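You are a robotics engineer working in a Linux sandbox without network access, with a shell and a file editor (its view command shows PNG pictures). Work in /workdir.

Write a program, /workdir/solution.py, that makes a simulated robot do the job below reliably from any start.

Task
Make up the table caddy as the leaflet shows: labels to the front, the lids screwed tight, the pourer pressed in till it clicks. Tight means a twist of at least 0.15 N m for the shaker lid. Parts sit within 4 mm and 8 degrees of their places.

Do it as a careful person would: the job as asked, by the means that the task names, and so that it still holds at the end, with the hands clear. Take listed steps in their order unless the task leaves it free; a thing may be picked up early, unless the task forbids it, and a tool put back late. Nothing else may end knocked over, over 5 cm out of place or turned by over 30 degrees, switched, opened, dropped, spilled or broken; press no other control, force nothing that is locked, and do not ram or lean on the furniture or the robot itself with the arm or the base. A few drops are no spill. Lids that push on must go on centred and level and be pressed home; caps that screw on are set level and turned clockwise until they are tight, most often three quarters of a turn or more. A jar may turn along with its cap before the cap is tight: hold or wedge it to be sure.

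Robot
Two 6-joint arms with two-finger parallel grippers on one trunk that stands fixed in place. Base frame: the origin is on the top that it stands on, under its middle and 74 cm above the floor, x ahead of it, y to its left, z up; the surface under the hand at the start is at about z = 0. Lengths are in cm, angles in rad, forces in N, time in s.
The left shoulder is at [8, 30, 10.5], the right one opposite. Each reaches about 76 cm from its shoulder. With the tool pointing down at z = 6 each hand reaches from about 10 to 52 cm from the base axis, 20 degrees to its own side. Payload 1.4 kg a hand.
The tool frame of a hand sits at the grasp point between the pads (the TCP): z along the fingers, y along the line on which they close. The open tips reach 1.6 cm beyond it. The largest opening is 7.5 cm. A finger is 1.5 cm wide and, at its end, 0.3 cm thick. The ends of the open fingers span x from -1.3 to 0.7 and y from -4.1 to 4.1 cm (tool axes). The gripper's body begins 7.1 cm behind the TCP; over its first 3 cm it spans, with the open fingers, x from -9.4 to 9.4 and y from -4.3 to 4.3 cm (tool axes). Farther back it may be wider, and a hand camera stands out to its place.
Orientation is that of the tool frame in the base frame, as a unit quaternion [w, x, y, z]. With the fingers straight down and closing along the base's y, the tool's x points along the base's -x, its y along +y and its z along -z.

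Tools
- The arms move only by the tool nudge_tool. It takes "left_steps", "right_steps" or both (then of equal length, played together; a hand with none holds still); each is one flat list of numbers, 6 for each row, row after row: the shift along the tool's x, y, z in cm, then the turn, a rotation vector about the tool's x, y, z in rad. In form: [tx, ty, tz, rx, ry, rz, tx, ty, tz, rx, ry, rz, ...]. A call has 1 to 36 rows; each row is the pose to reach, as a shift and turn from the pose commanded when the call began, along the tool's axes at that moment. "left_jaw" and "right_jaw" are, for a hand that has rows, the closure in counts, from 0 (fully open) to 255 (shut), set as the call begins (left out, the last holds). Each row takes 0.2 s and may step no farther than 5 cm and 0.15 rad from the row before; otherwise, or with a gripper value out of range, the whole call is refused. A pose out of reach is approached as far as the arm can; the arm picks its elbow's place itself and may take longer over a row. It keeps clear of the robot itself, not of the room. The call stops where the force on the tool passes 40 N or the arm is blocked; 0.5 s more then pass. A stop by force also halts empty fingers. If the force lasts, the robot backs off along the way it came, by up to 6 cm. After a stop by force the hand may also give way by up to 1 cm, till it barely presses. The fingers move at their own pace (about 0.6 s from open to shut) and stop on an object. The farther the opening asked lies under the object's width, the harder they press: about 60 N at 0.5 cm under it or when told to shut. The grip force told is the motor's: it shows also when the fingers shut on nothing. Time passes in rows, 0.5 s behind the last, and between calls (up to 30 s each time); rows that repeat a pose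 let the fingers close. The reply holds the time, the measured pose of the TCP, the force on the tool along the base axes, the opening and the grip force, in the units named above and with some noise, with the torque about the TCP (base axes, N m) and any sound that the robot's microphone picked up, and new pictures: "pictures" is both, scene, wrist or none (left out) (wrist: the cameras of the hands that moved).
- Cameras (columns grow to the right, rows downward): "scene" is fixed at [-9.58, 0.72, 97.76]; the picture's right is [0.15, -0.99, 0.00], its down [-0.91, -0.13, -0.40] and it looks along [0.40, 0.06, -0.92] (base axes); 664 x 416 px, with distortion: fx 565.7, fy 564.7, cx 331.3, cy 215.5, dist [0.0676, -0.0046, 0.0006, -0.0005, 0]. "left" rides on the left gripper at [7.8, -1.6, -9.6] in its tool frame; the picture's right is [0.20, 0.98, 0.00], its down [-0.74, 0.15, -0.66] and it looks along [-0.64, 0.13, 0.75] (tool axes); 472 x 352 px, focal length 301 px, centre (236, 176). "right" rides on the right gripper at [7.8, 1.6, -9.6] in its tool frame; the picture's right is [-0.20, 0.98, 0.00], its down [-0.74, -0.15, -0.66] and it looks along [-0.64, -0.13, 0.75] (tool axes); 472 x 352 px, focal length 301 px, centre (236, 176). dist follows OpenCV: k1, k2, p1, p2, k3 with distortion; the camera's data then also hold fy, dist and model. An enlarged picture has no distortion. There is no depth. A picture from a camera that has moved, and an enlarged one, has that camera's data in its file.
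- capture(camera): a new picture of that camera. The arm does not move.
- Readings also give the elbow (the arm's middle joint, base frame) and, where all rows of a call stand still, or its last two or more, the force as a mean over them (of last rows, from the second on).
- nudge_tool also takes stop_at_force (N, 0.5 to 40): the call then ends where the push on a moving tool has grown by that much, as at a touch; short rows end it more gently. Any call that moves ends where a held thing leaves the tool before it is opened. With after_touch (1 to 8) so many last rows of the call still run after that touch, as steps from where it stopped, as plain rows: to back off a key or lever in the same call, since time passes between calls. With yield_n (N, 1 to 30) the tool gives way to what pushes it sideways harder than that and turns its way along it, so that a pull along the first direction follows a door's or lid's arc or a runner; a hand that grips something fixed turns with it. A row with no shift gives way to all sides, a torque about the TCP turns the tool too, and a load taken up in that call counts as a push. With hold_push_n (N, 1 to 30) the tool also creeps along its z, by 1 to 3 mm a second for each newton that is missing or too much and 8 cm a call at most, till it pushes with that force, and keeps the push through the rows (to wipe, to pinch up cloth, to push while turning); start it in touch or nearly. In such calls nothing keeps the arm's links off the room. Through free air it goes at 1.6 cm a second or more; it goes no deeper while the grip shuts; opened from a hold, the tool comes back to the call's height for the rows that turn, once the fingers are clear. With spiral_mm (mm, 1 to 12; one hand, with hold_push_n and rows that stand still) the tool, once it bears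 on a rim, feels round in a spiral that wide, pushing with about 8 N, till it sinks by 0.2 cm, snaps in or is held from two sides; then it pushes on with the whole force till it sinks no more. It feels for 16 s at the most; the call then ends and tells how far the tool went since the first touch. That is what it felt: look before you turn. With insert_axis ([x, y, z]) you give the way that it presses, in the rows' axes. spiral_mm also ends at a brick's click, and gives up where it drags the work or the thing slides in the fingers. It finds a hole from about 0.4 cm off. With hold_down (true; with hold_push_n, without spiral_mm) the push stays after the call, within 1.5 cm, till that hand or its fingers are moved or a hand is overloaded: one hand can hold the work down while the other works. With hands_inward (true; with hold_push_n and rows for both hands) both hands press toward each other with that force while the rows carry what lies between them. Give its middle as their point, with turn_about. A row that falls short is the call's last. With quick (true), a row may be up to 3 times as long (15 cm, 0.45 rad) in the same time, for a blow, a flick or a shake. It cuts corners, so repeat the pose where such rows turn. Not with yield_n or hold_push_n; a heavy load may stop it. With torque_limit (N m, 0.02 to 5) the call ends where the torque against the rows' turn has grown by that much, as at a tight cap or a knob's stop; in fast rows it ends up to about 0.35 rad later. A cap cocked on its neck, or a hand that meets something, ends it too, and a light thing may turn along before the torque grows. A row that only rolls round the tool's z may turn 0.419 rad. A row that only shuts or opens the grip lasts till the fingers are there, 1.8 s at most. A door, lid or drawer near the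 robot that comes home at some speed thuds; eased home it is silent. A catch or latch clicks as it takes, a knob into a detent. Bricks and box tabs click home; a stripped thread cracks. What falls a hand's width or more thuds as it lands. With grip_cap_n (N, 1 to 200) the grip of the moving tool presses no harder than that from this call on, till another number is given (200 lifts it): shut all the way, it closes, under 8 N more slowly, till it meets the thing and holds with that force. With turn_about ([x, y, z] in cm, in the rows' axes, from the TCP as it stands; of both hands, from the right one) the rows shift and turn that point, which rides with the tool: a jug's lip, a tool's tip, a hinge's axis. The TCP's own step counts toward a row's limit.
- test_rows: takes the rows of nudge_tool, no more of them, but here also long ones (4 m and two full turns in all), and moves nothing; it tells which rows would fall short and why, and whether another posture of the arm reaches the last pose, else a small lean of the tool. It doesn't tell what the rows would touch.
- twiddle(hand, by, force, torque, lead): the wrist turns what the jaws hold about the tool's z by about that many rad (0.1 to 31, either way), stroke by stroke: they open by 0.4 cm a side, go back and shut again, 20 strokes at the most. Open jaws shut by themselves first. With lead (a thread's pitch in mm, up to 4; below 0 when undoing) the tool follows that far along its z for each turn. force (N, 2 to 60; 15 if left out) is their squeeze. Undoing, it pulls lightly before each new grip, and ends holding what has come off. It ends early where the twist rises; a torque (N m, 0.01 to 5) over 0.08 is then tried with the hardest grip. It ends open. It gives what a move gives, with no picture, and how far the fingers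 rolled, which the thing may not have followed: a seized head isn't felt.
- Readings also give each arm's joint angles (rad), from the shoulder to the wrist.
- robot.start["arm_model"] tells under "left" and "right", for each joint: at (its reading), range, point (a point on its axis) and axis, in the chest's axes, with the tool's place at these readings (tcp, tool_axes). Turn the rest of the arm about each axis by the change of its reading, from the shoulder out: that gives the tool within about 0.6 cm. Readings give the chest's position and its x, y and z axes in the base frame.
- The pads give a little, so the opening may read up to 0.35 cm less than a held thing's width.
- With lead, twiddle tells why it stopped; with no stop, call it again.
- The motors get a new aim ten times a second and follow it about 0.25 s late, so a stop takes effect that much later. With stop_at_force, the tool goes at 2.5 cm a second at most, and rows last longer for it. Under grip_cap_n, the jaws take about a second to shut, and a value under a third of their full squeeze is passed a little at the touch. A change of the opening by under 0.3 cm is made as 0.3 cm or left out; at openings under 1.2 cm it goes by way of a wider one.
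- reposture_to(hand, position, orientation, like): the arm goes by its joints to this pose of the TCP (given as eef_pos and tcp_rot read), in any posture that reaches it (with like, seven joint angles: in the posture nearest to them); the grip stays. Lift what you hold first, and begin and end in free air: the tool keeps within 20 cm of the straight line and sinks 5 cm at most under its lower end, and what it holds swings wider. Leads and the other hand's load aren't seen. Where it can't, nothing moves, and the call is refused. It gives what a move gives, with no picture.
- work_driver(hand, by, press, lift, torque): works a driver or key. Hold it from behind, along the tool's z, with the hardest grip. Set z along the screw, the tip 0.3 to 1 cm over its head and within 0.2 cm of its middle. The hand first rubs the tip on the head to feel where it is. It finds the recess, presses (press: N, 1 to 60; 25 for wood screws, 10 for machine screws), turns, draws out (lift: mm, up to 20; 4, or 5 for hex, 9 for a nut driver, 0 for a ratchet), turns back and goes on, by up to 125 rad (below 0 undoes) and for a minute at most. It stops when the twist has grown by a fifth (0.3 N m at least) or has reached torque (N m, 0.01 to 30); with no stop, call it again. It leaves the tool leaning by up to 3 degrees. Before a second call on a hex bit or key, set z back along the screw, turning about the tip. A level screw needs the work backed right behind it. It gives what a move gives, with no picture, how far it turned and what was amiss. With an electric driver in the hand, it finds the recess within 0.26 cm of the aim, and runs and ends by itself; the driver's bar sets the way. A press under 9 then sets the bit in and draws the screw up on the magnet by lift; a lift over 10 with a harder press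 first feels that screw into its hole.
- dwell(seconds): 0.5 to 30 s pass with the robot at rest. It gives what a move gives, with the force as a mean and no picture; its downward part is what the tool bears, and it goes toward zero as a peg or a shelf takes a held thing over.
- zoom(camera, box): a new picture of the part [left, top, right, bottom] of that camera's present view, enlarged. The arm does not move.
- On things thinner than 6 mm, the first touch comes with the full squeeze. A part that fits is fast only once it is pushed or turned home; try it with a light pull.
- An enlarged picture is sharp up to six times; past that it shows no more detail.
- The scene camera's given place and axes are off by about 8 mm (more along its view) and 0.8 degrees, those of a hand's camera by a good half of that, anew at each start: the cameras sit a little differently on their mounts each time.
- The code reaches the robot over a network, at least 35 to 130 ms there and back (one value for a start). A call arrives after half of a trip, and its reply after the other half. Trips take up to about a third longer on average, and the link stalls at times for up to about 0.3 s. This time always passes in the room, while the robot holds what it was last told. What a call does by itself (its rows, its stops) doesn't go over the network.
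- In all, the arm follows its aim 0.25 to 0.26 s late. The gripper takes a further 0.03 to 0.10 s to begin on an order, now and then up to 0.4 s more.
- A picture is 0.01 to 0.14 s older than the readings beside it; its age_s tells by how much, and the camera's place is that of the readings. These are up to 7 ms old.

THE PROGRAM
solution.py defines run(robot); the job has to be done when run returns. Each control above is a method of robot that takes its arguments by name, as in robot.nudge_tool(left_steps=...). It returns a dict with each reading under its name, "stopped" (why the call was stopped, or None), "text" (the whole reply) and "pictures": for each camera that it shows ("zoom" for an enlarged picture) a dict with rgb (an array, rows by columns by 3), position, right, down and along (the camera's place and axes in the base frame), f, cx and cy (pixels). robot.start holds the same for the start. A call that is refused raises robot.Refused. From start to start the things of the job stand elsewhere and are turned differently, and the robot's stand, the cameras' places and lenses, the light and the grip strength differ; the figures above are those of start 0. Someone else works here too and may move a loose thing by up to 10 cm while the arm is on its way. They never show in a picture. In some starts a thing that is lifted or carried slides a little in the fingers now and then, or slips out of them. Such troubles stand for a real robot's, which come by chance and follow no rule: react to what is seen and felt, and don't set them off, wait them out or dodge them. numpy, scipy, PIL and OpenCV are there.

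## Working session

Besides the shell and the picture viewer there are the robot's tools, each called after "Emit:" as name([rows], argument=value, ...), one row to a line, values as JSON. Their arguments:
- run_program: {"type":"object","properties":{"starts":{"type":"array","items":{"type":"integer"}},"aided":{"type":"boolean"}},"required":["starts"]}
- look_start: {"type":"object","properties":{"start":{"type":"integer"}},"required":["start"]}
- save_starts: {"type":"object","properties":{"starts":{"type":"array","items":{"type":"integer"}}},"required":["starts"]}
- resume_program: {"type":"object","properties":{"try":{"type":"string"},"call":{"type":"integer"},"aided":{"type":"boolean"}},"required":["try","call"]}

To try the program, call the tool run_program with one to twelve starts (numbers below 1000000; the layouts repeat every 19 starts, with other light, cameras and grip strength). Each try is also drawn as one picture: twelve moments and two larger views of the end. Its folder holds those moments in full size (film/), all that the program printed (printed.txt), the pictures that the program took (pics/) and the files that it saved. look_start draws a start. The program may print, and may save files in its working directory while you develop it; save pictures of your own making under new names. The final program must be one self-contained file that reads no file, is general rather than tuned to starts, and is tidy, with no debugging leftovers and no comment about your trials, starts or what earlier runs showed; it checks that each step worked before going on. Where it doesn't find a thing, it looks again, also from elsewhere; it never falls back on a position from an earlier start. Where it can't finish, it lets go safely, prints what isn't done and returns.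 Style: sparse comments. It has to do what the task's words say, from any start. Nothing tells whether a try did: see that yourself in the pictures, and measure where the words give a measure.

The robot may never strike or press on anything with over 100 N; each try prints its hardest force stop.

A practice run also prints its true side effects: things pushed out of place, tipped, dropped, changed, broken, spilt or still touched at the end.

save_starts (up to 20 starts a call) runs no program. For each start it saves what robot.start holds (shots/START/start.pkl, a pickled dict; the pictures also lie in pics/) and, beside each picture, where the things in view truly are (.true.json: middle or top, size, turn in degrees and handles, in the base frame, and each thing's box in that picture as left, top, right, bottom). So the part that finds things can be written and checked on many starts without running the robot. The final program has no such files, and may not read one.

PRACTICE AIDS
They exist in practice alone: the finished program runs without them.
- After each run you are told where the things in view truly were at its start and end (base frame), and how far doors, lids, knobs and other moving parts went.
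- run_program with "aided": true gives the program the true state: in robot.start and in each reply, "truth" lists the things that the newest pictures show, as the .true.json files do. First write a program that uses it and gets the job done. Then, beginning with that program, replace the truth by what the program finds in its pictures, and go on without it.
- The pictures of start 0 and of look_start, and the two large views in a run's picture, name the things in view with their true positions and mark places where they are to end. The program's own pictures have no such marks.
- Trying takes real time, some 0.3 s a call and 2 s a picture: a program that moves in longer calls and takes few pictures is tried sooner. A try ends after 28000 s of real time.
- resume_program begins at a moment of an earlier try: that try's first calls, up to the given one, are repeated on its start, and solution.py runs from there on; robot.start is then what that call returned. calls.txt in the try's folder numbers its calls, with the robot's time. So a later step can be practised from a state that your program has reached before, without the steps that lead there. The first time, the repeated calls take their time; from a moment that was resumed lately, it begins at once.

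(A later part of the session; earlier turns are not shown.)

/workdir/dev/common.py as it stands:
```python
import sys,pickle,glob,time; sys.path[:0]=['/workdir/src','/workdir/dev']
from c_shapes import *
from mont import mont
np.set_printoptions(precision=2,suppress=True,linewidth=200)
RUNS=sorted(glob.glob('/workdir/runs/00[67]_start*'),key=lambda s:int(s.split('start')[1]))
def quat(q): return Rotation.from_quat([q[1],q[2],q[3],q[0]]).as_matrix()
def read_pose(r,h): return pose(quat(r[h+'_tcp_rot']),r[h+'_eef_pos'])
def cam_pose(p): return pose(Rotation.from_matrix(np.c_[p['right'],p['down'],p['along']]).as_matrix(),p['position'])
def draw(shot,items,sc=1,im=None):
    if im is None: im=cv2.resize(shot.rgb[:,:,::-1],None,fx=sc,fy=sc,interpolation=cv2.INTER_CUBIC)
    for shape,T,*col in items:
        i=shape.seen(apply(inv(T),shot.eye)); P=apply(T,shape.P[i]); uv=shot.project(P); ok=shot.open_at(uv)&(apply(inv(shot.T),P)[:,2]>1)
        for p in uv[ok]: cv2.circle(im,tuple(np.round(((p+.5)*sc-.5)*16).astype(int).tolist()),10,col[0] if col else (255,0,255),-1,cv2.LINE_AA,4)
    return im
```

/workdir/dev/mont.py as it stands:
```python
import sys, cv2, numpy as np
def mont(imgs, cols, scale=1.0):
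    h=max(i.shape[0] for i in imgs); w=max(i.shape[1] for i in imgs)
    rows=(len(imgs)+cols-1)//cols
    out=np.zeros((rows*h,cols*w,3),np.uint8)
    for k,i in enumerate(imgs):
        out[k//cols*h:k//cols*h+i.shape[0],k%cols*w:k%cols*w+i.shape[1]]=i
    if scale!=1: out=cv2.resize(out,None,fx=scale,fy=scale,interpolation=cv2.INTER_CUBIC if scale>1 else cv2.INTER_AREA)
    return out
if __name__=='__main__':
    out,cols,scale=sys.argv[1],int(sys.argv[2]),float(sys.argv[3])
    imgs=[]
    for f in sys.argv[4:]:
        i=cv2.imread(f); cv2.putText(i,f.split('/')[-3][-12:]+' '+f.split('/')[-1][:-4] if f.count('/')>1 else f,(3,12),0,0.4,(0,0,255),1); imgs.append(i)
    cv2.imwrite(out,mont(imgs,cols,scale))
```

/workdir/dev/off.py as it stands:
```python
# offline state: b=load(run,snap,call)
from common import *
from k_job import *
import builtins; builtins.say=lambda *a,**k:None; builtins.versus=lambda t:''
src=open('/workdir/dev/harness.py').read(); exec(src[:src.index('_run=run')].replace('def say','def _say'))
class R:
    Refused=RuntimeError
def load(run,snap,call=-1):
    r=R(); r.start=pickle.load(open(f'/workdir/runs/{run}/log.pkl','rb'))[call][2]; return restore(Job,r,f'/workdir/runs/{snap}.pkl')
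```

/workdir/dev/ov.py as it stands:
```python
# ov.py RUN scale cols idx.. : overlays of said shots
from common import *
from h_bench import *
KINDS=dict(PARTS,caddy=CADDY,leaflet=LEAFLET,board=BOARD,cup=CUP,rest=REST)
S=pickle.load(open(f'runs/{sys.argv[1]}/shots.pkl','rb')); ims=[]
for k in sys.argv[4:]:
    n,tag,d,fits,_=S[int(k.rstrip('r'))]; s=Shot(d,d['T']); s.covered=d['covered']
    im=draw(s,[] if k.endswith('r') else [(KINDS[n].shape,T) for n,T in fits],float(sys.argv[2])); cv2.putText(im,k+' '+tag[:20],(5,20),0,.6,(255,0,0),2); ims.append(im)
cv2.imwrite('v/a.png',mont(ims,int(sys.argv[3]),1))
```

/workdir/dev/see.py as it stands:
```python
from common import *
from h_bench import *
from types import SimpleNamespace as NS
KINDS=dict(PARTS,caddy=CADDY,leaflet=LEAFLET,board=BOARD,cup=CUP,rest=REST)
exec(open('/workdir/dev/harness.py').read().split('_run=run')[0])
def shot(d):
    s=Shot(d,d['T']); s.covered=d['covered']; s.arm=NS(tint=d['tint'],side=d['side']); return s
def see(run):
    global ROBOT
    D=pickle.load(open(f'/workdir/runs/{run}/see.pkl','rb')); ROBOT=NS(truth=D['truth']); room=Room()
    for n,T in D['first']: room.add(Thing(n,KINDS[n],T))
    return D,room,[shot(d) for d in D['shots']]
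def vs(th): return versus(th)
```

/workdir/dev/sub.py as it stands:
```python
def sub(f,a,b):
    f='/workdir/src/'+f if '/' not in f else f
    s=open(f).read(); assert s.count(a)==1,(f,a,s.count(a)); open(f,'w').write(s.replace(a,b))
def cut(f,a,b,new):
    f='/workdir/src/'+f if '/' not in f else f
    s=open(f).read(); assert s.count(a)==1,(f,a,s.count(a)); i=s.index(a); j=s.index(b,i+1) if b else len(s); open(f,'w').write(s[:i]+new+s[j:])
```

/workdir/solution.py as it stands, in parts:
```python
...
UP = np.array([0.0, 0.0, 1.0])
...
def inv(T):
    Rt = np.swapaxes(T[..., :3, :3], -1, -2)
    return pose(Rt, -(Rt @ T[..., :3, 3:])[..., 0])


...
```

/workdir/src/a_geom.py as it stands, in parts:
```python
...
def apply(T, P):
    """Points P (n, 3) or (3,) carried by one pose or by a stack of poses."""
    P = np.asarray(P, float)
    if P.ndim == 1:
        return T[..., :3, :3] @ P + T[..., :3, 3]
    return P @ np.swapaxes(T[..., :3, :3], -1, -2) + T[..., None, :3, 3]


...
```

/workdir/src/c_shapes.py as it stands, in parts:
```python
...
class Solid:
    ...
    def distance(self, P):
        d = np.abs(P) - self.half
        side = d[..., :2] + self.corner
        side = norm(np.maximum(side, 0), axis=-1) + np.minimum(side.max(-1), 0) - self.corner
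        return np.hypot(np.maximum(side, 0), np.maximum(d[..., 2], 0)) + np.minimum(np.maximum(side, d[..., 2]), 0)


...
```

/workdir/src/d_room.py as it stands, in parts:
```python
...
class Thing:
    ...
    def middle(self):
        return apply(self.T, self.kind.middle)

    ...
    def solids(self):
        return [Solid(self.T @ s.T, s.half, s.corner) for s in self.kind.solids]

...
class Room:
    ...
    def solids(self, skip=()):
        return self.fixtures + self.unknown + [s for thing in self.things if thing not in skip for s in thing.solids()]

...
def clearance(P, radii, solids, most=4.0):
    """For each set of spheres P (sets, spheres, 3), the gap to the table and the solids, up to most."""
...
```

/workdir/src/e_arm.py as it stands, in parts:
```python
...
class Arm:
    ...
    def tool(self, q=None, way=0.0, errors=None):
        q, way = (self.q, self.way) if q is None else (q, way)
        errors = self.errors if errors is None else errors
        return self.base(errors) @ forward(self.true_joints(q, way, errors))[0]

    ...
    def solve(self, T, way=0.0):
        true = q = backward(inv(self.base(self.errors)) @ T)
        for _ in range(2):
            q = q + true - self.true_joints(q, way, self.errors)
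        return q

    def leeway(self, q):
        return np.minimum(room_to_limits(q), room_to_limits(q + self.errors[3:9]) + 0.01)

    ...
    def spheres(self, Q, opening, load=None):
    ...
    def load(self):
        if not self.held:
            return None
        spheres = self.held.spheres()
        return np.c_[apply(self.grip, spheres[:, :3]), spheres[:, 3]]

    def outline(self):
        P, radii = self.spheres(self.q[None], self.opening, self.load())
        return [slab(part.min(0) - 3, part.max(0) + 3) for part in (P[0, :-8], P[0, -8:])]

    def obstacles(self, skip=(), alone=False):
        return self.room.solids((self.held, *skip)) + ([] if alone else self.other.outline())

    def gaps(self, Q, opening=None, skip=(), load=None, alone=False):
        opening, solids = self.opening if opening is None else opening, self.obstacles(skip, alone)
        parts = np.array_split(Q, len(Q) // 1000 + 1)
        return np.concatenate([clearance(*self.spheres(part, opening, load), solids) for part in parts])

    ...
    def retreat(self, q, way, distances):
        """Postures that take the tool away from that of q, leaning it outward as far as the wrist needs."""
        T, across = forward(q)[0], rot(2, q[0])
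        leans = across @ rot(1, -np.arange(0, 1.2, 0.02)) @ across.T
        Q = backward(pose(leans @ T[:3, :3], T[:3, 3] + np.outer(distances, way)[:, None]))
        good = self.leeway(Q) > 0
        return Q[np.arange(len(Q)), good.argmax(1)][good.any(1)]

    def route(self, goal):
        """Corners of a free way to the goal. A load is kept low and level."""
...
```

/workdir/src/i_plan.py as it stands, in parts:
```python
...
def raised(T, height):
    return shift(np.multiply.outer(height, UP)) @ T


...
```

```bash
cd /workdir && export OMP_NUM_THREADS=1; awk '$1>=557 && $1<=720' runs/022_start21/lines.txt | cut -c1-190 | head -70; echo; awk '$1>=456' runs/022_start20/lines.txt | cut -c1-200 | grep -v "lower\|marks" | head -70
```

```text
557    gauge 0.80 #83 pourer d[ 0.17 -0.09 -0.15] t1/0 y0
557  plugged pourer d[ 0.17 -0.09 -0.15] t1/0 y0 oil d[ 0.11 -0.05 -0.02] t1/0 y0 faced [-0.04 -0.03 11.07]
559    measure sign 1 0.86 0.80 84 0.70 #84 sign d[ 0.17 -0.21 -0.02] t0/0 y0 faced
561    measure sign 2 0.96 0.85 145 0.75 #85 sign d[ 0.17 -0.1  -0.02] t0/0 y0 faced
561  leg sign d[ 0.17 -0.1  -0.02] t0/0 y0 faced right tilt -75 w5.6 cost 5.8 final
564    pregrasp 0.93 0.77 65 [-0.1   0.06 -0.16] #86 sign d[ 0.18 -0.03 -0.18] t1/0 y-0 faced
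570    shut F [0.1, 0.1, 0.8] Mz 0.01 op 5.49 err [0.07 0.05 0.06] 0.4
572    hold 0.81 0.48 46 [ 0.01  0.01 -0.18 -0.1   0.94 -0.07] #87 sign d[ 0.14 -0.05 -0.15] t2/1 y0 faced
574    hold 0.84 0.54 46 [ 0.01  0.   -0.03  0.03  0.4   0.03] #88 sign d[-0.14  0.05 -0.27] t1/1 y-0 faced
574    caddy 0.00 0 [0. 0. 0. 0. 0. 0.] #89 caddy d[-0.06 -0.04 -0.23] t0/0 y0
574   spot_caddy:1815 < <lambda>:1986 < poise:1740 < post:1986 < persist:2024
578    lower F [-0.5, -2.2, -0.3] Mz -0.01 op 5.49 err [0.01 0.01 0.04] 0.3
579    lower F [0.3, -0.2, -0.1] Mz 0.04 op 5.49 err [0.09 0.08 0.16] 0.3
580    lower F [-0.3, 1.3, 2.4] Mz -0.01 op 5.49 err [0.19 0.15 0.52] 1.2
588    over F [1.0, -0.4, -0.8] Mz 0.0 op 5.49 err [-0.01  0.01 -0.03] 0.1
589    feed F [0.6, 0.3, 0.2] Mz -0.02 op 5.49 err [-0.03 -0.07  0.17] 0.3
590    feed F [-1.2, -1.2, -0.5] Mz 0.01 op 5.49 err [0.14 0.12 0.43] 1.0
591    feed F [-0.6, -1.0, 2.0] Mz 0.02 op 5.49 err [0.21 0.14 0.74] 1.7
597    over F [0.5, 0.9, -0.7] Mz -0.01 op 5.49 err [0.03 0.01 0.01] 0.1
598    feed F [0.6, 0.3, 0.5] Mz 0.0 op 5.49 err [-0.02 -0.02  0.13] 0.3
599    feed F [-0.6, -0.7, 0.1] Mz 0.03 op 5.49 err [0.1  0.18 0.44] 1.0
600    feed F [-0.9, 0.7, 3.0] Mz 0.01 op 5.49 err [0.12 0.23 0.78] 1.7
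611    over F [0.0, -0.2, -1.0] Mz 0.01 op 5.49 err [-0.05 -0.01 -0.23] 0.5
612    feed F [0.2, 0.2, 0.7] Mz 0.04 op 5.49 err [0.01 0.04 0.29] 0.1
613    feed F [0.5, 1.3, 1.6] Mz 0.01 op 5.49 err [0.06 0.1  0.41] 1.2
614    feed F [-0.5, 0.3, 4.1] Mz 0.0 op 5.49 err [0.18 0.19 0.77] 1.7
623    over F [-0.7, 0.6, -0.4] Mz -0.01 op 5.49 err [ 0.02 -0.02 -0.02] 0.2
624    feed F [0.6, -0.3, -0.5] Mz -0.03 op 5.49 err [0.03 0.06 0.04] 0.4
625    feed F [0.0, 1.2, 2.8] Mz 0.01 op 5.49 err [0.04 0.11 0.42] 0.5
626    feed F [-0.2, -1.4, 3.6] Mz 0.05 op 5.49 err [0.2  0.2  0.77] 2.0
637    over F [0.0, 0.3, -0.4] Mz 0.01 op 5.49 err [-0.   -0.01  0.04] 0.1
638    feed F [-0.8, -2.0, -0.3] Mz 0.06 op 5.49 err [-0.05 -0.01 -0.07] 0.2
639    feed F [0.3, -0.6, -0.1] Mz 0.02 op 5.49 err [ 0.01 -0.    0.12] 0.1
640    feed F [0.9, -0.1, 0.7] Mz 0.05 op 5.49 err [-0.01 -0.02 -0.01] 0.2
641    lower F [0.0, 1.0, -0.2] Mz -0.03 op 5.49 err [ 0.   -0.07 -0.03] 0.2
642    lower F [-0.4, -1.6, 0.1] Mz 0.0 op 5.49 err [-0.02  0.08  0.06] 0.1
643    lower F [-0.2, 0.8, 0.8] Mz -0.02 op 5.49 err [-0.03 -0.04 -0.02] 0.3
644    lower F [0.3, -0.3, 0.1] Mz 0.01 op 5.49 err [ 0.    0.02 -0.04] 0.2
645    lower F [0.1, -0.2, 0.7] Mz 0.04 op 5.49 err [ 0.01  0.07 -0.02] 0.2
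646    lower F [-1.5, -0.2, 0.8] Mz 0.03 op 5.49 err [0.09 0.   0.24] 0.5
647    lower F [0.1, 1.4, 3.0] Mz -0.02 op 5.49 err [0.24 0.16 0.6 ] 1.2
654   caddy at 0.78 302 [-0.   -0.01  0.09] #90 caddy d[-0.07 -0.05 -0.14] t0/0 y0
657    measure sign 1 0.84 0.78 84 0.68 #91 sign d[ 0.01 -0.29 -0.02] t0/2 y0 faced
659    measure sign 2 0.95 0.83 165 0.76 #92 sign d[-0.   -0.16 -0.02] t0/2 y-0 faced
659  leg sign d[-0.   -0.16 -0.02] t0/2 y-0 faced left tilt -45 w5.6 cost 6.4 final
663    pregrasp 0.92 0.75 70 [ 0.14  0.06 -0.23] #93 sign d[ 0.06 -0.12 -0.25] t1/2 y1 faced
669    shut F [0.5, -0.6, 0.6] Mz 0.01 op 5.49 err [ 0.03 -0.04  0.05] 0.2
671    hold 0.80 0.45 49 [ 0.08 -0.    0.13  0.12  1.33  0.06] #94 sign d[ 0.02 -0.21 -0.27] t1/2 y0 faced
673    hold 0.80 0.40 49 [-0.01  0.    0.01  0.08  0.28 -0.  ] #95 sign d[-0.1  -0.04 -0.27] t1/2 y1 faced
673    caddy 0.00 0 [0. 0. 0. 0. 0. 0.] #96 caddy d[-0.06 -0.05 -0.23] t0/0 y0
673   spot_caddy:1815 < <lambda>:1986 < poise:1740 < post:1986 < persist:2024
675   lag [ 0.    0.02 -0.04  0.02 -0.01 -0.  ]
679    lower F [-2.0, 3.0, -1.3] Mz 0.02 op 5.49 err [-0.01 -0.01  0.2 ] 0.4
680    lower F [1.4, -0.9, 0.6] Mz -0.01 op 5.49 err [-0.06 -0.06  0.21] 0.2
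681    lower F [0.2, -1.8, 2.8] Mz 0.0 op 5.49 err [0.12 0.02 0.23] 0.6
682    lower F [0.3, -2.5, 5.2] Mz 0.02 op 5.49 err [0.13 0.06 0.59] 0.8
693    over F [-0.3, 2.4, -0.7] Mz -0.01 op 5.49 err [ 0.04 -0.04  0.11] 0.2
694    feed F [1.7, -1.8, 0.6] Mz 0.01 op 5.49 err [-0.07  0.02 -0.47] 0.4
695    feed F [0.3, 1.6, -0.2] Mz 0.02 op 5.49 err [-0.04  0.04 -0.04] 0.2
696    feed F [1.4, -3.6, 0.3] Mz 0.03 op 5.49 err [ 0.01 -0.14  0.28] 0.1
697    lower F [1.0, -1.2, 0.6] Mz 0.0 op 5.49 err [ 0.04  0.03 -0.1 ] 0.1
698    lower F [-0.5, -1.2, 0.6] Mz -0.01 op 5.49 err [ 0.04 -0.02  0.04] 0.1
699    lower F [0.6, -1.6, -0.3] Mz -0.01 op 5.49 err [0.   0.07 0.03] 0.2
700    lower F [0.1, -1.3, -0.3] Mz -0.02 op 5.49 err [-0.02 -0.   -0.04] 0.3
701    lower F [-0.3, -1.7, 0.6] Mz -0.03 op 5.49 err [ 0.   -0.02  0.09] 0.2
702    lower F [1.0, -1.9, 0.9] Mz -0.01 op 5.49 err [-0.02  0.01  0.35] 0.2
708   caddy at 0.81 267 [ 0.09  0.04 -0.04] #97 caddy d[ 0.01 -0.01 -0.27] t1/0 y0
711    measure sign 1 0.84 0.78 84 0.69 #98 sign d[-0.21 -0.26 -0.02] t0/4 y0 faced
714    measure sign 2 0.94 0.83 168 0.68 #99 sign d[-0.29 -0.1  -0.02] t0/4 y0 faced
714  leg sign d[-0.29 -0.1  -0.02] t0/4 y0 faced left tilt -45 w5.6 cost 6.3 final

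snap wake call 69
snap 1 call 115
snap 2 call 159
snap 3 call 198
snap 4 call 273
snap 5 call 353
456    gauge 0.90 #62 lid d[ 0.1   0.11 -0.1 ] t1/0 y0
456  capped lid d[ 0.1   0.11 -0.1 ] t1/0 y0 oregano d[ 0.11  0.01 -0.07] t1/0 y1 faced [-0.06  0.12  6.97]
snap 6 call 456
459    measure oil 1 0.71 0.59 162 0.68 #63 oil d[ 0.2   0.16 -0.02] t90/90 y0
461    measure oil 2 0.69 0.55 314 0.67 #64 oil d[-0.01  0.22 -0.02] t90/90 y0
463    measure oil 3 0.67 0.54 478 0.57 #65 oil d[-0.06  0.24 -0.02] t90/90 y0
465    measure oil 4 0.68 0.56 640 0.55 #66 oil d[ 0.01  0.12 -0.02] t90/90 y0
465  leg oil d[ 0.01  0.12 -0.02] t90/90 y0 faced right tilt -120 w4.6 cost 18.8 [23.42  1.77  2.28]
468    pregrasp 0.81 0.86 131 [ 0.09  0.02 -0.6 ] #67 BAD oil d[ 0.11  0.1  -0.69] t91/90 y0 faced
473    shut F [-0.8, 0.0, -0.5] Mz -0.03 op 4.58 err [ 0.09 -0.02  0.12] 0.2
475    hold 0.61 0.60 88 [ 0.05  0.02  0.16 -0.16  0.11 -0.3 ] #68 BAD oil d[ 0.3   0.08 -0.72] t93/93 y0 faced
475   travel:902 < poise:1738 < set_down:1793 < fetch:1855 < pocket:1883
snap trouble476 call 475
486   caddy at 0.81 283 [-0.04  0.    0.05] #69 caddy d[-0.03  0.05 -0.18] t0/0 y0
488    measure oil 1 0.71 0.61 163 0.60 #70 oil d[ 0.13 -0.01 -0.02] t90/90 y0 faced
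490    measure oil 2 0.73 0.56 292 0.79 #71 oil d[ 0.01  0.19 -0.02] t90/90 y0 faced
490  leg oil d[ 0.01  0.19 -0.02] t90/90 y0 faced right tilt -120 w4.6 cost 19.2 [23.57  1.76  2.28]
493    pregrasp 0.72 0.85 120 [-0.29 -0.12 -0.37] #72 BAD oil d[-0.27  0.04 -0.52] t91/90 y0 faced
502    shut F [0.1, 0.8, -1.1] Mz 0.03 op 4.58 err [-0.01 -0.02 -0.08] 0.2
504    hold 0.61 0.58 87 [-0.29  0.03  0.2   0.33 -1.31  0.52] #73 BAD oil d[ 0.26  0.11 -0.59] t93/93 y0 faced
504   travel:902 < poise:1738 < set_down:1793 < fetch:1855 < pocket:1883
snap trouble505 call 504
519   caddy at 0.73 240 [-0.   -0.07 -0.11] #74 caddy d[-0.   -0.03 -0.34] t1/0 y0
521    measure oil 1 0.64 0.50 127 0.76 #75 BAD oil d[-0.04  0.45 -0.02] t90/90 y0 faced
523    measure oil 2 0.73 0.57 281 0.78 #76 oil d[ 0.11  0.2  -0.02] t90/90 y0 faced
523  leg oil d[ 0.11  0.2  -0.02] t90/90 y0 faced right tilt -120 w4.6 cost 18.8 [23.63  1.69  2.28]
526    pregrasp 0.81 0.88 127 [ 0.03 -0.01 -0.61] #77 BAD oil d[ 0.16  0.14 -0.69] t91/90 y0 faced
531    shut F [0.8, 0.6, -0.3] Mz -0.03 op 4.58 err [-0.03 -0.   -0.07] 0.3
533    hold 0.59 0.57 85 [-0.08  0.03 -0.06  0.32 -0.39  0.27] #78 BAD oil d[ 0.33  0.01 -0.61] t93/93 y0 faced
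533   travel:902 < poise:1738 < set_down:1793 < fetch:1855 < pocket:1883
snap trouble534 call 533
543   caddy at 0.76 336 [-0.    0.03 -0.28] #79 caddy d[-0.03  0.02 -0.51] t0/0 y0
545    measure oil 1 0.64 0.49 131 0.79 #80 BAD oil d[-0.02  0.42 -0.02] t90/90 y0 faced
547    measure oil 2 0.72 0.55 250 0.78 #81 BAD oil d[-3.71 -1.79 -0.02] t90/90 y0 faced
548   lag [ 0.   -0.02  0.03 -0.02 -0.01 -0.  ]
549    measure oil 3 0.71 0.54 411 0.77 #82 BAD oil d[-3.74 -1.98 -0.02] t90/90 y0
549  leg BAD oil d[-3.74 -1.98 -0.02] t90/90 y0 faced right tilt 45 w4.6 cost 12.0 [24.   -6.99  0.  ]
552    pregrasp 0.67 0.55 141 [ 0.06  0.11 -0.68] #83 BAD oil d[-3.67 -1.89 -0.59] t89/90 y0 faced
561    shut F [1.4, 0.1, 0.2] Mz -0.02 op 4.58 err [-0.15 -0.04 -0.36] 0.5
563    hold 0.52 0.24 118 [-0.33 -0.07 -0.29  0.51 -7.68  0.42] #84 BAD oil d[-3.61 -2.12 -0.39] t94/93 y0 faced
563    hold 0.53 0.30 115 [ 0.02 -0.03  0.18  0.03 17.87  0.15] #85 BAD oil d[-3.58 -2.04 -0.84] t68/93 y0 faced
563   check_hold:1731 < lift:1714 < fetch:1852 < pocket:1883 < persist:2024
snap trouble564 call 563
565   lag [-0.    0.01  0.01  0.03 -0.01 -0.  ]
579   lag [-0.06 -0.    0.03  0.01  0.07  0.11]
580   caddy at 0.76 318 [ 0.02 -0.01 -0.31] #86 caddy d[-0.01  0.   -0.54] t0/0 y0
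582    measure oil 1 0.73 0.58 155 0.80 #87 BAD oil d[-3.3  -1.91 -0.99] t92/90 y0 faced
584    measure oil 2 0.72 0.57 272 0.69 #88 oil d[ 0.05  0.25 -0.02] t90/90 y0 faced
585   lag [-0.   -0.02  0.05 -0.02  0.   -0.  ]
586    measure oil 3 0.71 0.58 427 0.61 #89 oil d[ 0.02  0.06 -0.02] t90/90 y0
586  leg oil d[ 0.02  0.06 -0.02] t90/90 y0 faced right tilt -120 w4.6 cost 19.5 [21.68  2.14  2.28]
589    pregrasp 0.78 0.75 129 [ 0.13  0.11 -0.58] #90 BAD oil d[ 0.16  0.16 -0.65] t91/90 y0 faced
594    shut F [-0.1, 0.0, 0.3] Mz 0.01 op 4.58 err [0.1  0.02 0.05] 0.3
596    hold 0.59 0.63 87 [ 0.08  0.01  0.03  0.55 -0.01  0.33] #91 BAD oil d[ 0.37  0.05 -0.6 ] t93/93 y0 faced
596   travel:902 < poise:1738 < set_down:1793 < fetch:1855 < pocket:1883
snap trouble597 call 596
613   caddy at 0.80 286 [-0.    0.05  0.02] #92 caddy d[-0.01  0.05 -0.2 ] t0/0 y0
615    measure oil 1 0.61 0.48 129 0.73 #93 BAD oil d[-0.08  0.41 -0.02] t90/90 y0 faced
617    measure oil 2 0.72 0.55 284 0.78 #94 oil d[ 0.15  0.23 -0.02] t90/90 y0 faced
617  leg oil d[ 0.15  0.23 -0.02] t90/90 y0 faced right tilt -120 w4.6 cost 19.7 [21.76  2.16  2.28]
620    pregrasp 0.75 0.78 111 [-0.14 -0.09 -0.72] #95 BAD oil d[ 0.02  0.13 -0.64] t89/90 y0 faced
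629    shut F [-1.1, 0.6, -0.4] Mz -0.03 op 4.58 err [0.04 0.02 0.16] 0.2
631    hold 0.62 0.71 72 [0.12 0.05 0.19 0.13 2.62 0.23] #96 BAD oil d[ 0.29  0.15 -0.68] t94/93 y0 faced
631   travel:902 < poise:1738 < set_down:1793 < fetch:1855 < pocket:1883
```

```bash
cd /workdir && export OMP_NUM_THREADS=1; python dev/ov.py 022_start21 1 3 86 88 89 93 95 96
```

```text
(no output)
```

View /workdir/v/a.png

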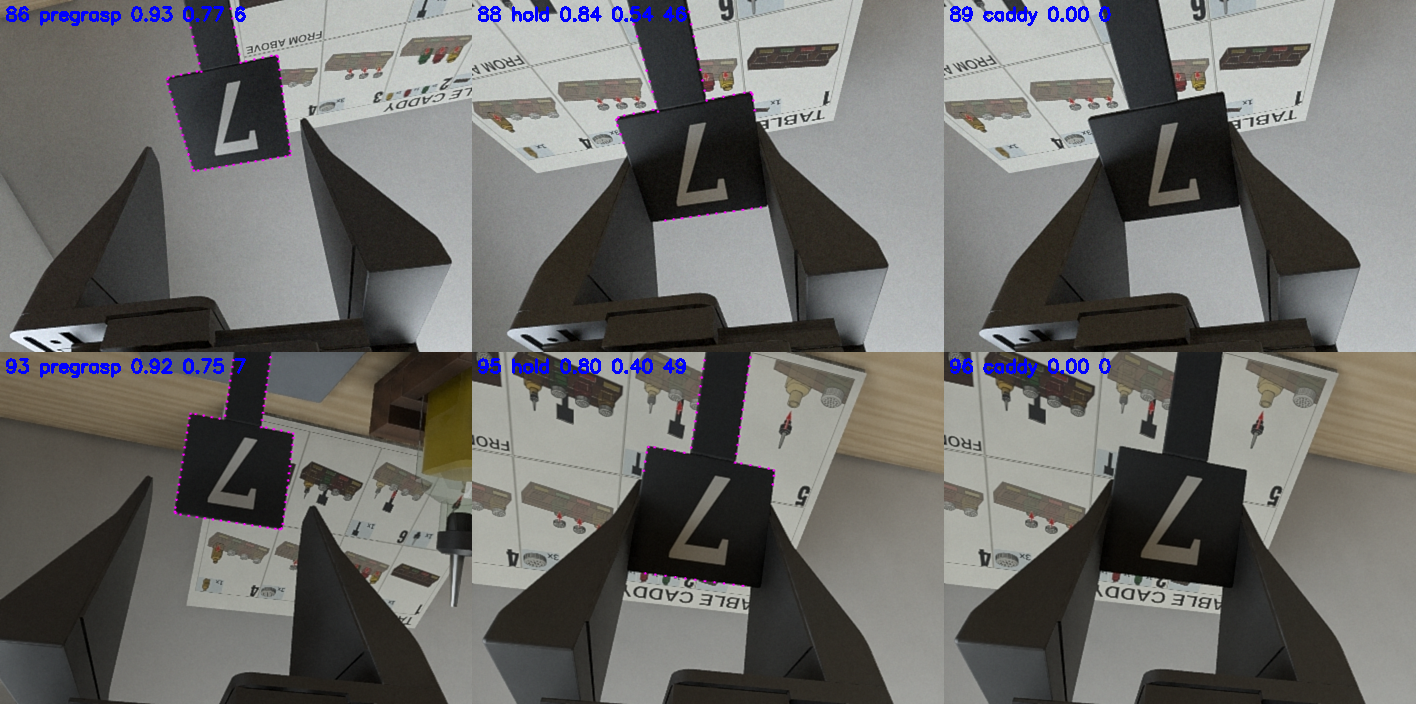

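```bash
cd /workdir && export OMP_NUM_THREADS=1; cat > /tmp/l.py <<'EOF'
import sys; sys.path.insert(0,'/workdir/dev')
from common import *
from k_job import *
run=sys.argv[1]; L=pickle.load(open(f'runs/{run}/log.pkl','rb'))
for i in range(int(sys.argv[2]),int(sys.argv[3])):
    n,k,r=L[i]
    if n!='nudge_tool': print(i,n); continue
    h='left' if 'left_steps' in k else 'right'; st=np.array(k[h+'_steps']).reshape(-1,6)
    print(i,h,len(st),'dt %.1f'%(r['time_s']-L[i-1][2]['time_s']) if 'time_s' in L[i-1][2] else '',r[h+'_eef_pos'],np.round(r[h+'_joint angles'],2),r[h+'_force'],r['stopped'],[x for x in r if ' ' in x and 'joint' not in x and 'chest' not in x])
EOF
cp /tmp/l.py dev/calls.py; python dev/calls.py 022_start20 545 586; python dev/calls.py 022_start21 672 678; python dev/ov.py 022_start20 1 3 80r 81 82 83 84 87
```

```text
545 zoom
546 right 16  [47.93, -31.72, 14.57] [-0.18  0.61  0.    0.96  1.41  1.09 -0.54] [-1.2, -0.1, -0.6] None []
547 zoom
548 right 23  [55.35, -50.45, 10.12] [-0.72  1.06  0.    0.89  1.14  0.42  1.59] [-0.2, 1.1, 0.1] None []
549 zoom
550 right 4  [55.38, -50.49, 10.0] [-0.72  1.07  0.    0.87  1.16  0.41  1.59] [-1.5, 0.8, -0.5] None ['left_mean force', 'right_mean force']
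551 right 25 dt 5.6 [48.06, -33.16, 8.38] [-0.22  0.15  0.    1.98  0.31  1.09 -0.51] [0.6, -0.1, -0.2] None []
552 capture
553 right 4  [48.89, -32.49, 6.99] [-0.19  0.2   0.    1.98  0.27  1.1  -0.49] [-1.0, 0.0, -0.3] None []
554 right 2 dt 1.0 [49.21, -32.38, 7.14] [-0.18  0.21  0.    1.97  0.27  1.11 -0.5 ] [-3.6, -0.3, -1.4] None []
555 right 2 dt 0.9 [49.2, -32.34, 7.09] [-0.18  0.21  0.    1.96  0.27  1.12 -0.5 ] [0.2, -0.7, 1.3] None []
556 right 9 dt 2.4 [52.71, -30.49, 2.88] [-0.12  0.38  0.    1.92  0.12  1.15 -0.44] [-1.7, 0.2, -0.1] None []
557 right 2 dt 0.9 [52.88, -30.31, 2.89] [-0.12  0.39  0.    1.92  0.12  1.15 -0.44] [-1.3, 0.8, -0.1] None []
558 right 2 dt 1.0 [52.88, -30.32, 2.81] [-0.11  0.39  0.    1.92  0.12  1.16 -0.44] [-2.3, 0.4, 0.5] None []
559 right 2 dt 1.0 [52.73, -30.26, 2.72] [-0.11  0.39  0.    1.92  0.12  1.16 -0.44] [2.0, 0.0, -0.1] None []
560 right 2 dt 0.9 [52.62, -30.31, 2.44] [-0.11  0.39  0.    1.93  0.11  1.16 -0.44] [-0.4, 1.0, -0.4] None []
561 right 4 dt 1.6 [52.65, -30.36, 2.46] [-0.11  0.39  0.    1.93  0.11  1.17 -0.44] [1.4, 0.1, 0.2] None ['left_mean force', 'right_mean force']
562 right 7 dt 1.9 [51.65, -30.45, 4.85] [-0.12  0.35  0.    1.85  0.29  1.17 -0.44] [0.2, -0.3, -2.2] None []
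563 capture
564 right 2  [51.78, -30.55, 7.79] [-0.12  0.31  0.    1.77  0.4   1.17 -0.44] [-0.9, 1.2, -3.4] None []
565 right 4 dt 1.4 [51.71, -30.49, 5.28] [-0.12  0.34  0.    1.85  0.29  1.17 -0.44] [0.8, -0.1, -1.6] None []
566 right 3 dt 1.1 [52.72, -30.38, 5.29] [-0.12  0.34  0.    1.87  0.21  1.15 -0.44] [-0.3, 0.2, -1.8] None []
567 right 2 dt 1.0 [52.79, -30.33, 4.89] [-0.11  0.35  0.    1.87  0.2   1.15 -0.44] [-0.1, -0.2, -1.6] None []
568 right 2 dt 0.9 [52.76, -30.35, 4.51] [-0.11  0.35  0.    1.89  0.18  1.16 -0.44] [0.5, -0.6, -3.2] None []
569 right 2 dt 1.0 [52.81, -30.37, 4.1] [-0.11  0.36  0.    1.89  0.17  1.16 -0.44] [1.4, -0.5, -2.7] None []
570 right 2 dt 1.0 [52.79, -30.32, 3.69] [-0.11  0.37  0.    1.9   0.15  1.16 -0.44] [0.3, -1.8, -2.0] None []
571 right 2 dt 0.9 [52.79, -30.39, 3.37] [-0.11  0.38  0.    1.91  0.14  1.16 -0.44] [-2.5, 0.7, -1.7] None []
572 right 2 dt 1.0 [52.82, -30.36, 2.88] [-0.11  0.38  0.    1.92  0.12  1.16 -0.43] [0.1, -0.1, -1.8] None []
573 right 2 dt 1.0 [52.91, -30.37, 2.48] [-0.11  0.39  0.    1.92  0.11  1.16 -0.44] [-0.8, 0.9, -2.8] None []
574 right 2 dt 0.9 [53.01, -30.3, 2.49] [-0.11  0.39  0.    1.93  0.09  1.16 -0.44] [0.1, 0.4, 0.3] None []
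575 right 2 dt 1.0 [52.95, -30.4, 2.51] [-0.12  0.39  0.    1.92  0.1   1.15 -0.44] [-1.4, 1.0, -2.1] None []
576 right 4 dt 1.5 [53.87, -30.42, 3.37] [-0.12  0.39  0.    1.91  0.08  1.15 -0.44] [0.5, 0.3, -0.9] None ['left_mean force', 'right_mean force']
577 right 11 dt 2.8 [50.05, -32.47, 8.02] [-0.19  0.2   0.    1.97  0.22  1.09 -0.5 ] [0.3, 0.1, -1.2] None []
578 right 12 dt 3.0 [48.66, -32.69, 26.06] [-0.2   0.15  0.    1.3   0.95  1.09 -0.51] [-2.1, 1.0, -1.3] None []
579 right 24 dt 5.4 [28.57, -27.52, 33.29] [-0.72 -0.61  0.    1.97  1.33  0.49  1.77] [1.0, 0.4, 0.5] None []
580 capture
581 right 29  [43.28, -33.04, 12.66] [ 0.05  0.16  0.    1.68  0.92  1.7  -0.66] [-0.3, 0.0, -0.7] None []
582 zoom
583 right 14  [52.34, -23.1, 10.29] [0.22 0.48 0.   1.35 0.89 1.98 0.95] [3.4, 0.6, 0.5] None []
584 zoom
585 right 21  [49.28, -50.3, 13.58] [-0.79  0.83  0.    1.1   1.39  0.51  1.64] [-2.7, 3.6, -0.8] None []
672 left 19  [41.6, 17.88, 17.0] [ 0.41 -0.1   0.    1.88  0.62  1.85  0.34] [1.7, -1.6, 1.7] None []
673 capture
674 left 2  [41.53, 17.95, 19.98] [ 0.41 -0.1   0.    1.77  0.73  1.85  0.34] [-1.0, 0.4, -1.1] None []
675 left 20 dt 5.0 [34.21, -9.7, 16.98] [1.12 0.62 0.   0.93 1.21 2.29 1.04] [0.8, 0.6, 0.0] None []
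676 left 2 dt 1.0 [34.0, -9.78, 16.76] [1.13 0.61 0.   0.96 1.19 2.3  1.04] [0.4, -1.4, 1.1] None []
677 left 2 dt 1.1 [33.92, -9.66, 16.78] [1.13 0.61 0.   0.96 1.19 2.3  1.05] [1.4, -1.7, -0.1] None []
```

View /workdir/v/a.png

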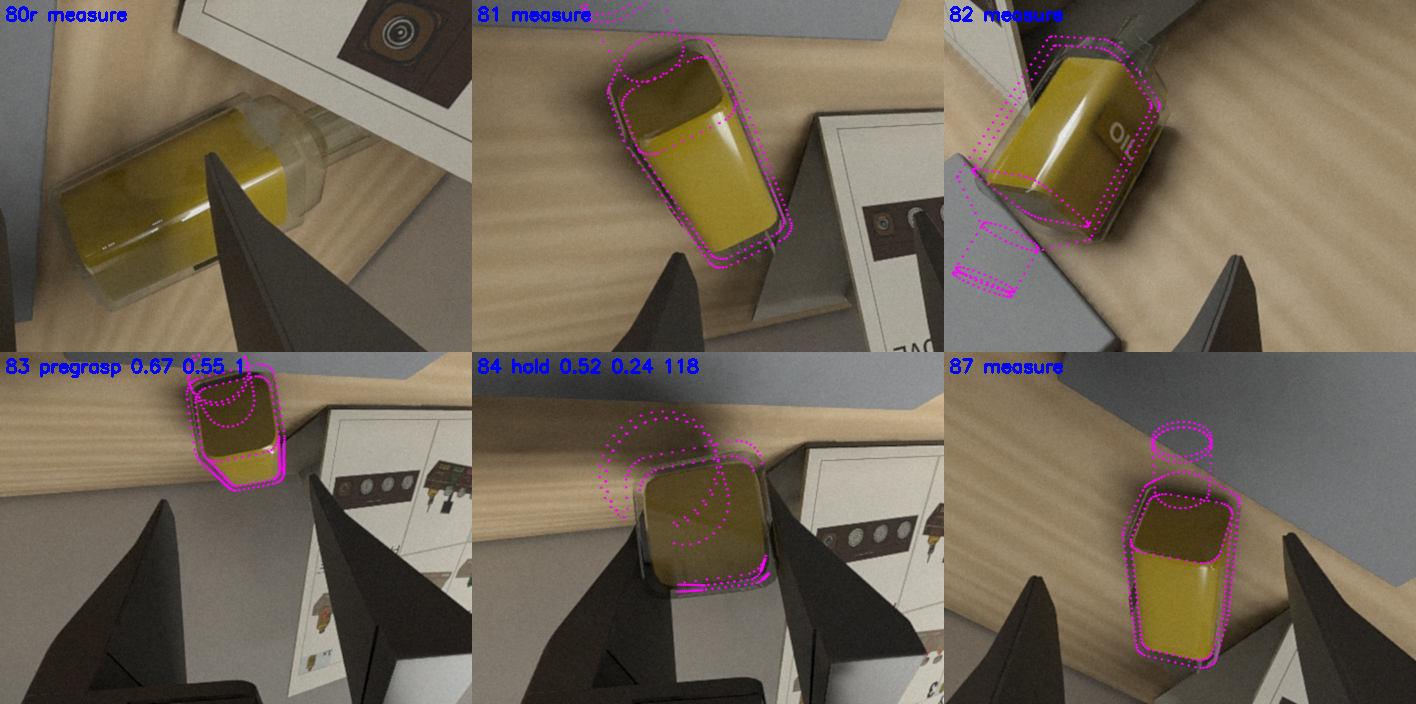

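```bash
cd /workdir && export OMP_NUM_THREADS=1; grep marks runs/022_start20/lines.txt | awk '$1>=456'; cat > /tmp/r.py <<'EOF'
import sys; sys.path.insert(0,'/workdir/dev')
from off import *
b=load('022_start20','022_start20/snap_trouble476',475); arm=b.arms[1]; th=arm.held
print(b.room['leaflet'].T[:3,3], th.T)
goal=arm.solve(raised(arm.leg.end@inv(arm.grip),2.0)); print(arm.q,goal,arm.leeway(goal))
ends=np.array([arm.q,goal]); print(arm.gaps(ends,load=arm.load()),arm.gaps(ends), (arm.tool(ends)@arm.grip)[:,:3,2])
for t in b.room.things:
    P,r=arm.spheres(ends,arm.opening,arm.load()); print(t.name,t.middle.round(1),clearance(P,r,t.solids()))
EOF
python /tmp/r.py; cat dev/p9.py | head -50
```

```text
459    marks [0.14  nan  nan  nan]
461    marks [0.14  nan  nan  nan]
463    marks [0.15  nan  nan 0.3 ]
465    marks [0.27 0.27  nan 0.31]
547    marks [ nan  nan 0.25 0.25]
549    marks [ nan 0.34 0.28 0.25]
584    marks [0.27  nan  nan 0.25]
586    marks [0.32 0.9   nan 0.26]
from see import *
for run in sys.argv[1:]:
    D,room,shots=see(run)
    groups=[]
    for n,d in D['close']:
        if groups and groups[-1][0]==n and len(groups[-1][1])<3 and not(n=='lid' and len(groups[-1][1])==2): groups[-1][1].append(shot(d))
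        elif not groups or groups[-1][0]!=n or n=='lid': groups.append((n,[shot(d)]))
    print('==',run)
    for n,ss in groups:
        th=min((t for t in room.things if t.name==n),key=lambda t:norm(ss[0].project(t.middle)-ss[0].size/2)); out=''
        for k in range(1,len(ss)+1):
            t=time.time(); f=make_out(th,[screen_off(s,room.things) for s in ss[:k]],room); th.move_to(f.T); out+=' %.2f'%merit(f)
        print(vs(th),out,'col %.2f %.1fs'%(f.colour,time.time()-t), th.T[:3,2].round(1) if th.T[2,2]<.5 else '')Traceback (most recent call last):
  File "/tmp/r.py", line 3, in <module>
    b=load('022_start20','022_start20/snap_trouble476',475); arm=b.arms[1]; th=arm.held
  File "/workdir/dev/off.py", line 9, in load
    r=R(); r.start=pickle.load(open(f'/workdir/runs/{run}/log.pkl','rb'))[call][2]; return restore(Job,r,f'/workdir/runs/{snap}.pkl')
                                                                                           ~~~~~~~^^^^^^^^^^^^^^^^^^^^^^^^^^^^^^^^^^^
  File "<string>", line 46, in restore
  File "/workdir/src/h_bench.py", line 15, in __init__
    self.arms = [Arm(robot, side, self.room) for side in SIDES]
                 ~~~^^^^^^^^^^^^^^^^^^^^^^^^
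  File "/workdir/src/e_arm.py", line 31, in __init__
    self.note(robot.start)
    ~~~~~~~~~^^^^^^^^^^^^^
  File "/workdir/src/e_arm.py", line 38, in note
    self.reply, self.opening = reply, reply[self.side + "_opening"]
                                      ~~~~~^^^^^^^^^^^^^^^^^^^^^^^^
KeyError: 'left_opening'
```

```bash
cd /workdir && export OMP_NUM_THREADS=1; python - <<'EOF'
import sys; sys.path.insert(0,'/workdir/dev')
from sub import *
sub('/workdir/dev/off.py',"r.start=pickle.load(open(f'/workdir/runs/{run}/log.pkl','rb'))[call][2];","r.start=[x[2] for x in pickle.load(open(f'/workdir/runs/{run}/log.pkl','rb'))[:call+1 or None] if 'left_opening' in x[2]][-1];")
EOF
python /tmp/r.py;  python dev/ov.py 022_start20 1 3 63 64 65 66 88 89
```

```text
[62.48 -1.97 -0.01] [[  0.07   0.42   0.91  51.38]
 [ -0.01  -0.91   0.42 -31.14]
 [  1.    -0.03  -0.06   3.95]
 [  0.     0.     0.     1.  ]]
[-0.03  0.61 -0.24 -0.83  0.23  0.38] [ 1.08  0.21  0.33 -1.08  0.2   0.33] 1.0178899426496122
[1.24 1.98] [1.69 2.15] [[ 0.91  0.42 -0.06]
 [ 0.09  1.   -0.  ]]
caddy [37.7 -2.   2.3] [1.24 1.98]
leaflet [62.5 -2.  13.2] [1.24 1.98]
board [37.1 27.7  0.3] [1.24 1.98]
board [ 36.3 -29.6   0.4] [1.24 1.98]
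cup [ 28.8 -34.1   1.5] [1.24 1.98]
oil [ 57.1 -28.5   3.6] [-1.09  1.98]
oregano [36.3 -6.   5. ] [1.24 1.98]
chilli [36.3  1.9  5.2] [1.24 1.98]
cheese [36.4  9.8  5.1] [1.24 1.98]
lid [36.3 -5.9  8.8] [1.24 1.98]
lid [36.5  9.8  8.8] [1.24 1.98]
lid [36.4  1.8  8.8] [1.24 1.98]
sign [ 36.1 -29.7   8.3] [1.24 1.98]
rest [ 36.  -29.7   2.4] [1.24 1.98]
pourer [ 29.1 -34.3   4. ] [1.24 1.98]
```

View /workdir/v/a.png

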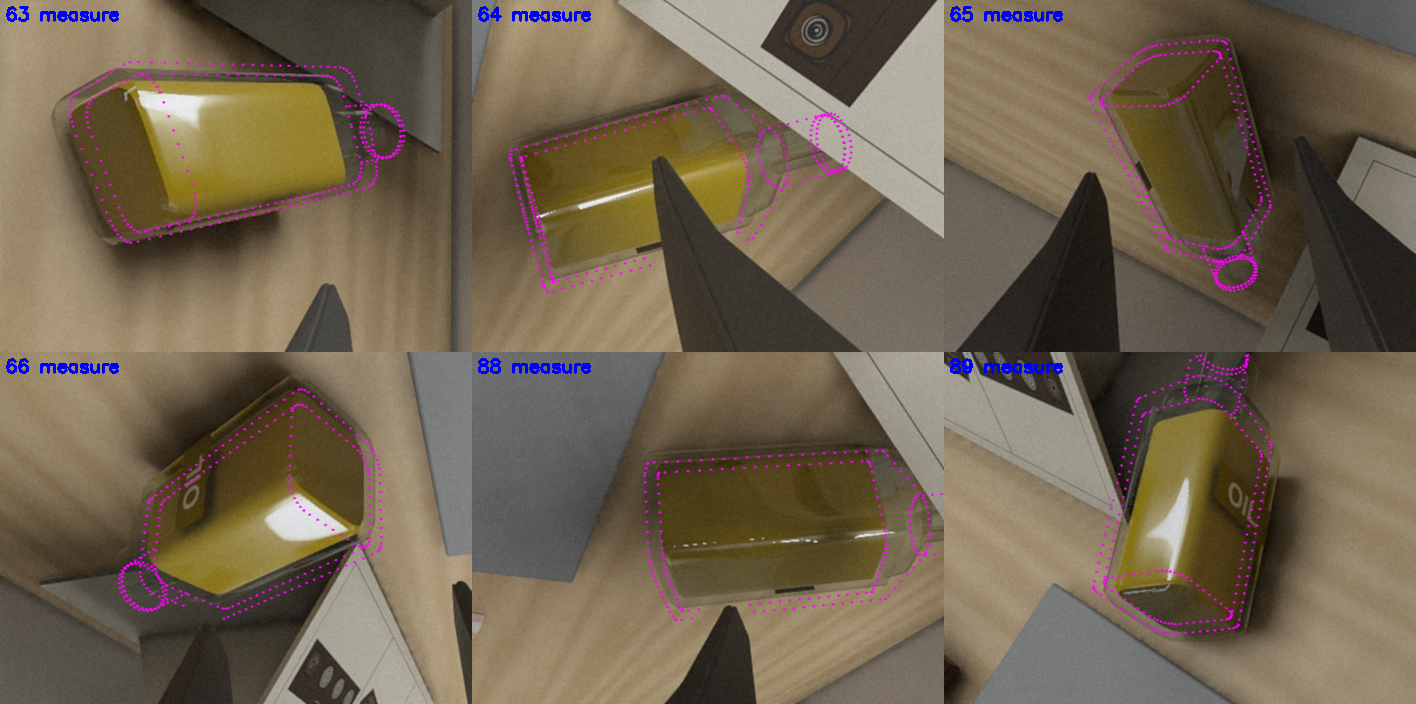

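```bash
cd /workdir && export OMP_NUM_THREADS=1; cat >> /tmp/r.py <<'EOF'
load=arm.load(); solids=arm.obstacles()
for way in (UP,-arm.tool()[:3,2]):
  for q in ends:
    Q=arm.retreat(q,way,(0.5,1,2,4,7,11,16)); print(clearance(*arm.spheres(Q,arm.opening,load),solids),(arm.tool(Q)@arm.grip)[:,2,2])
print([ (s.T[:3,3]-s.half,s.T[:3,3]+s.half) for s in arm.other.outline()])
P,r=arm.spheres(ends,arm.opening,load)
for s in b.room.fixtures+arm.other.outline(): print(s.T[:3,3],clearance(P,r,[s],20), (s.distance(apply(inv(s.T),P[0]))-r).min())
t=time.time(); print(arm.route(goal),time.time()-t)
EOF
python /tmp/r.py | tail -22
```

```text
lid [36.3 -5.9  8.8] [1.24 1.98]
lid [36.5  9.8  8.8] [1.24 1.98]
lid [36.4  1.8  8.8] [1.24 1.98]
sign [ 36.1 -29.7   8.3] [1.24 1.98]
rest [ 36.  -29.7   2.4] [1.24 1.98]
pourer [ 29.1 -34.3   4. ] [1.24 1.98]
[1.74 2.11 2.1  2.1  2.1  2.1  2.56] [-0.06 -0.06 -0.06 -0.06 -0.06 -0.06  0.01]
[2.19 2.23 2.29 2.4  2.48 2.41 2.06] [-0. -0. -0. -0. -0. -0.  0.]
[1.7  2.15 2.51 2.92 2.57 4.   4.  ] [-0.06 -0.06 -0.06 -0.06 -0.06 -0.06 -0.06]
[2.21 2.27 2.18 1.58 0.93 0.51 0.48] [-0. -0. -0. -0. -0. -0. -0.]
[(array([ 8.01, 31.12, 24.26]), array([26.77, 52.58, 45.28])), (array([-0.84, 21.23, 34.22]), array([19.99, 45.95, 53.34]))]
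[-15.5   0.   50. ] [1.24 1.98] 23.545151804520096
[136.86   0.    50.  ] [1.24 1.98] 10.637997586734706
[114.86 130.52  50.  ] [1.24 1.98] 84.04688934645701
[  50.   -138.98   50.  ] [1.24 1.98] 42.39951597637983
[  3.  -30.    0.5] [1.24 1.98] 32.05752807634476
[ 3.  30.   0.5] [1.24 1.98] 58.15716934189611
[  6.  -30.    8.5] [1.24 1.98] 18.10372126197356
[ 6.  30.   8.5] [1.24 1.98] 55.885650563082415
[17.39 41.85 34.77] [1.24 1.98] 57.756575747940424
[ 9.57 33.59 43.78] [1.24 1.98] 48.88174682055567
None 11.978296041488647
```

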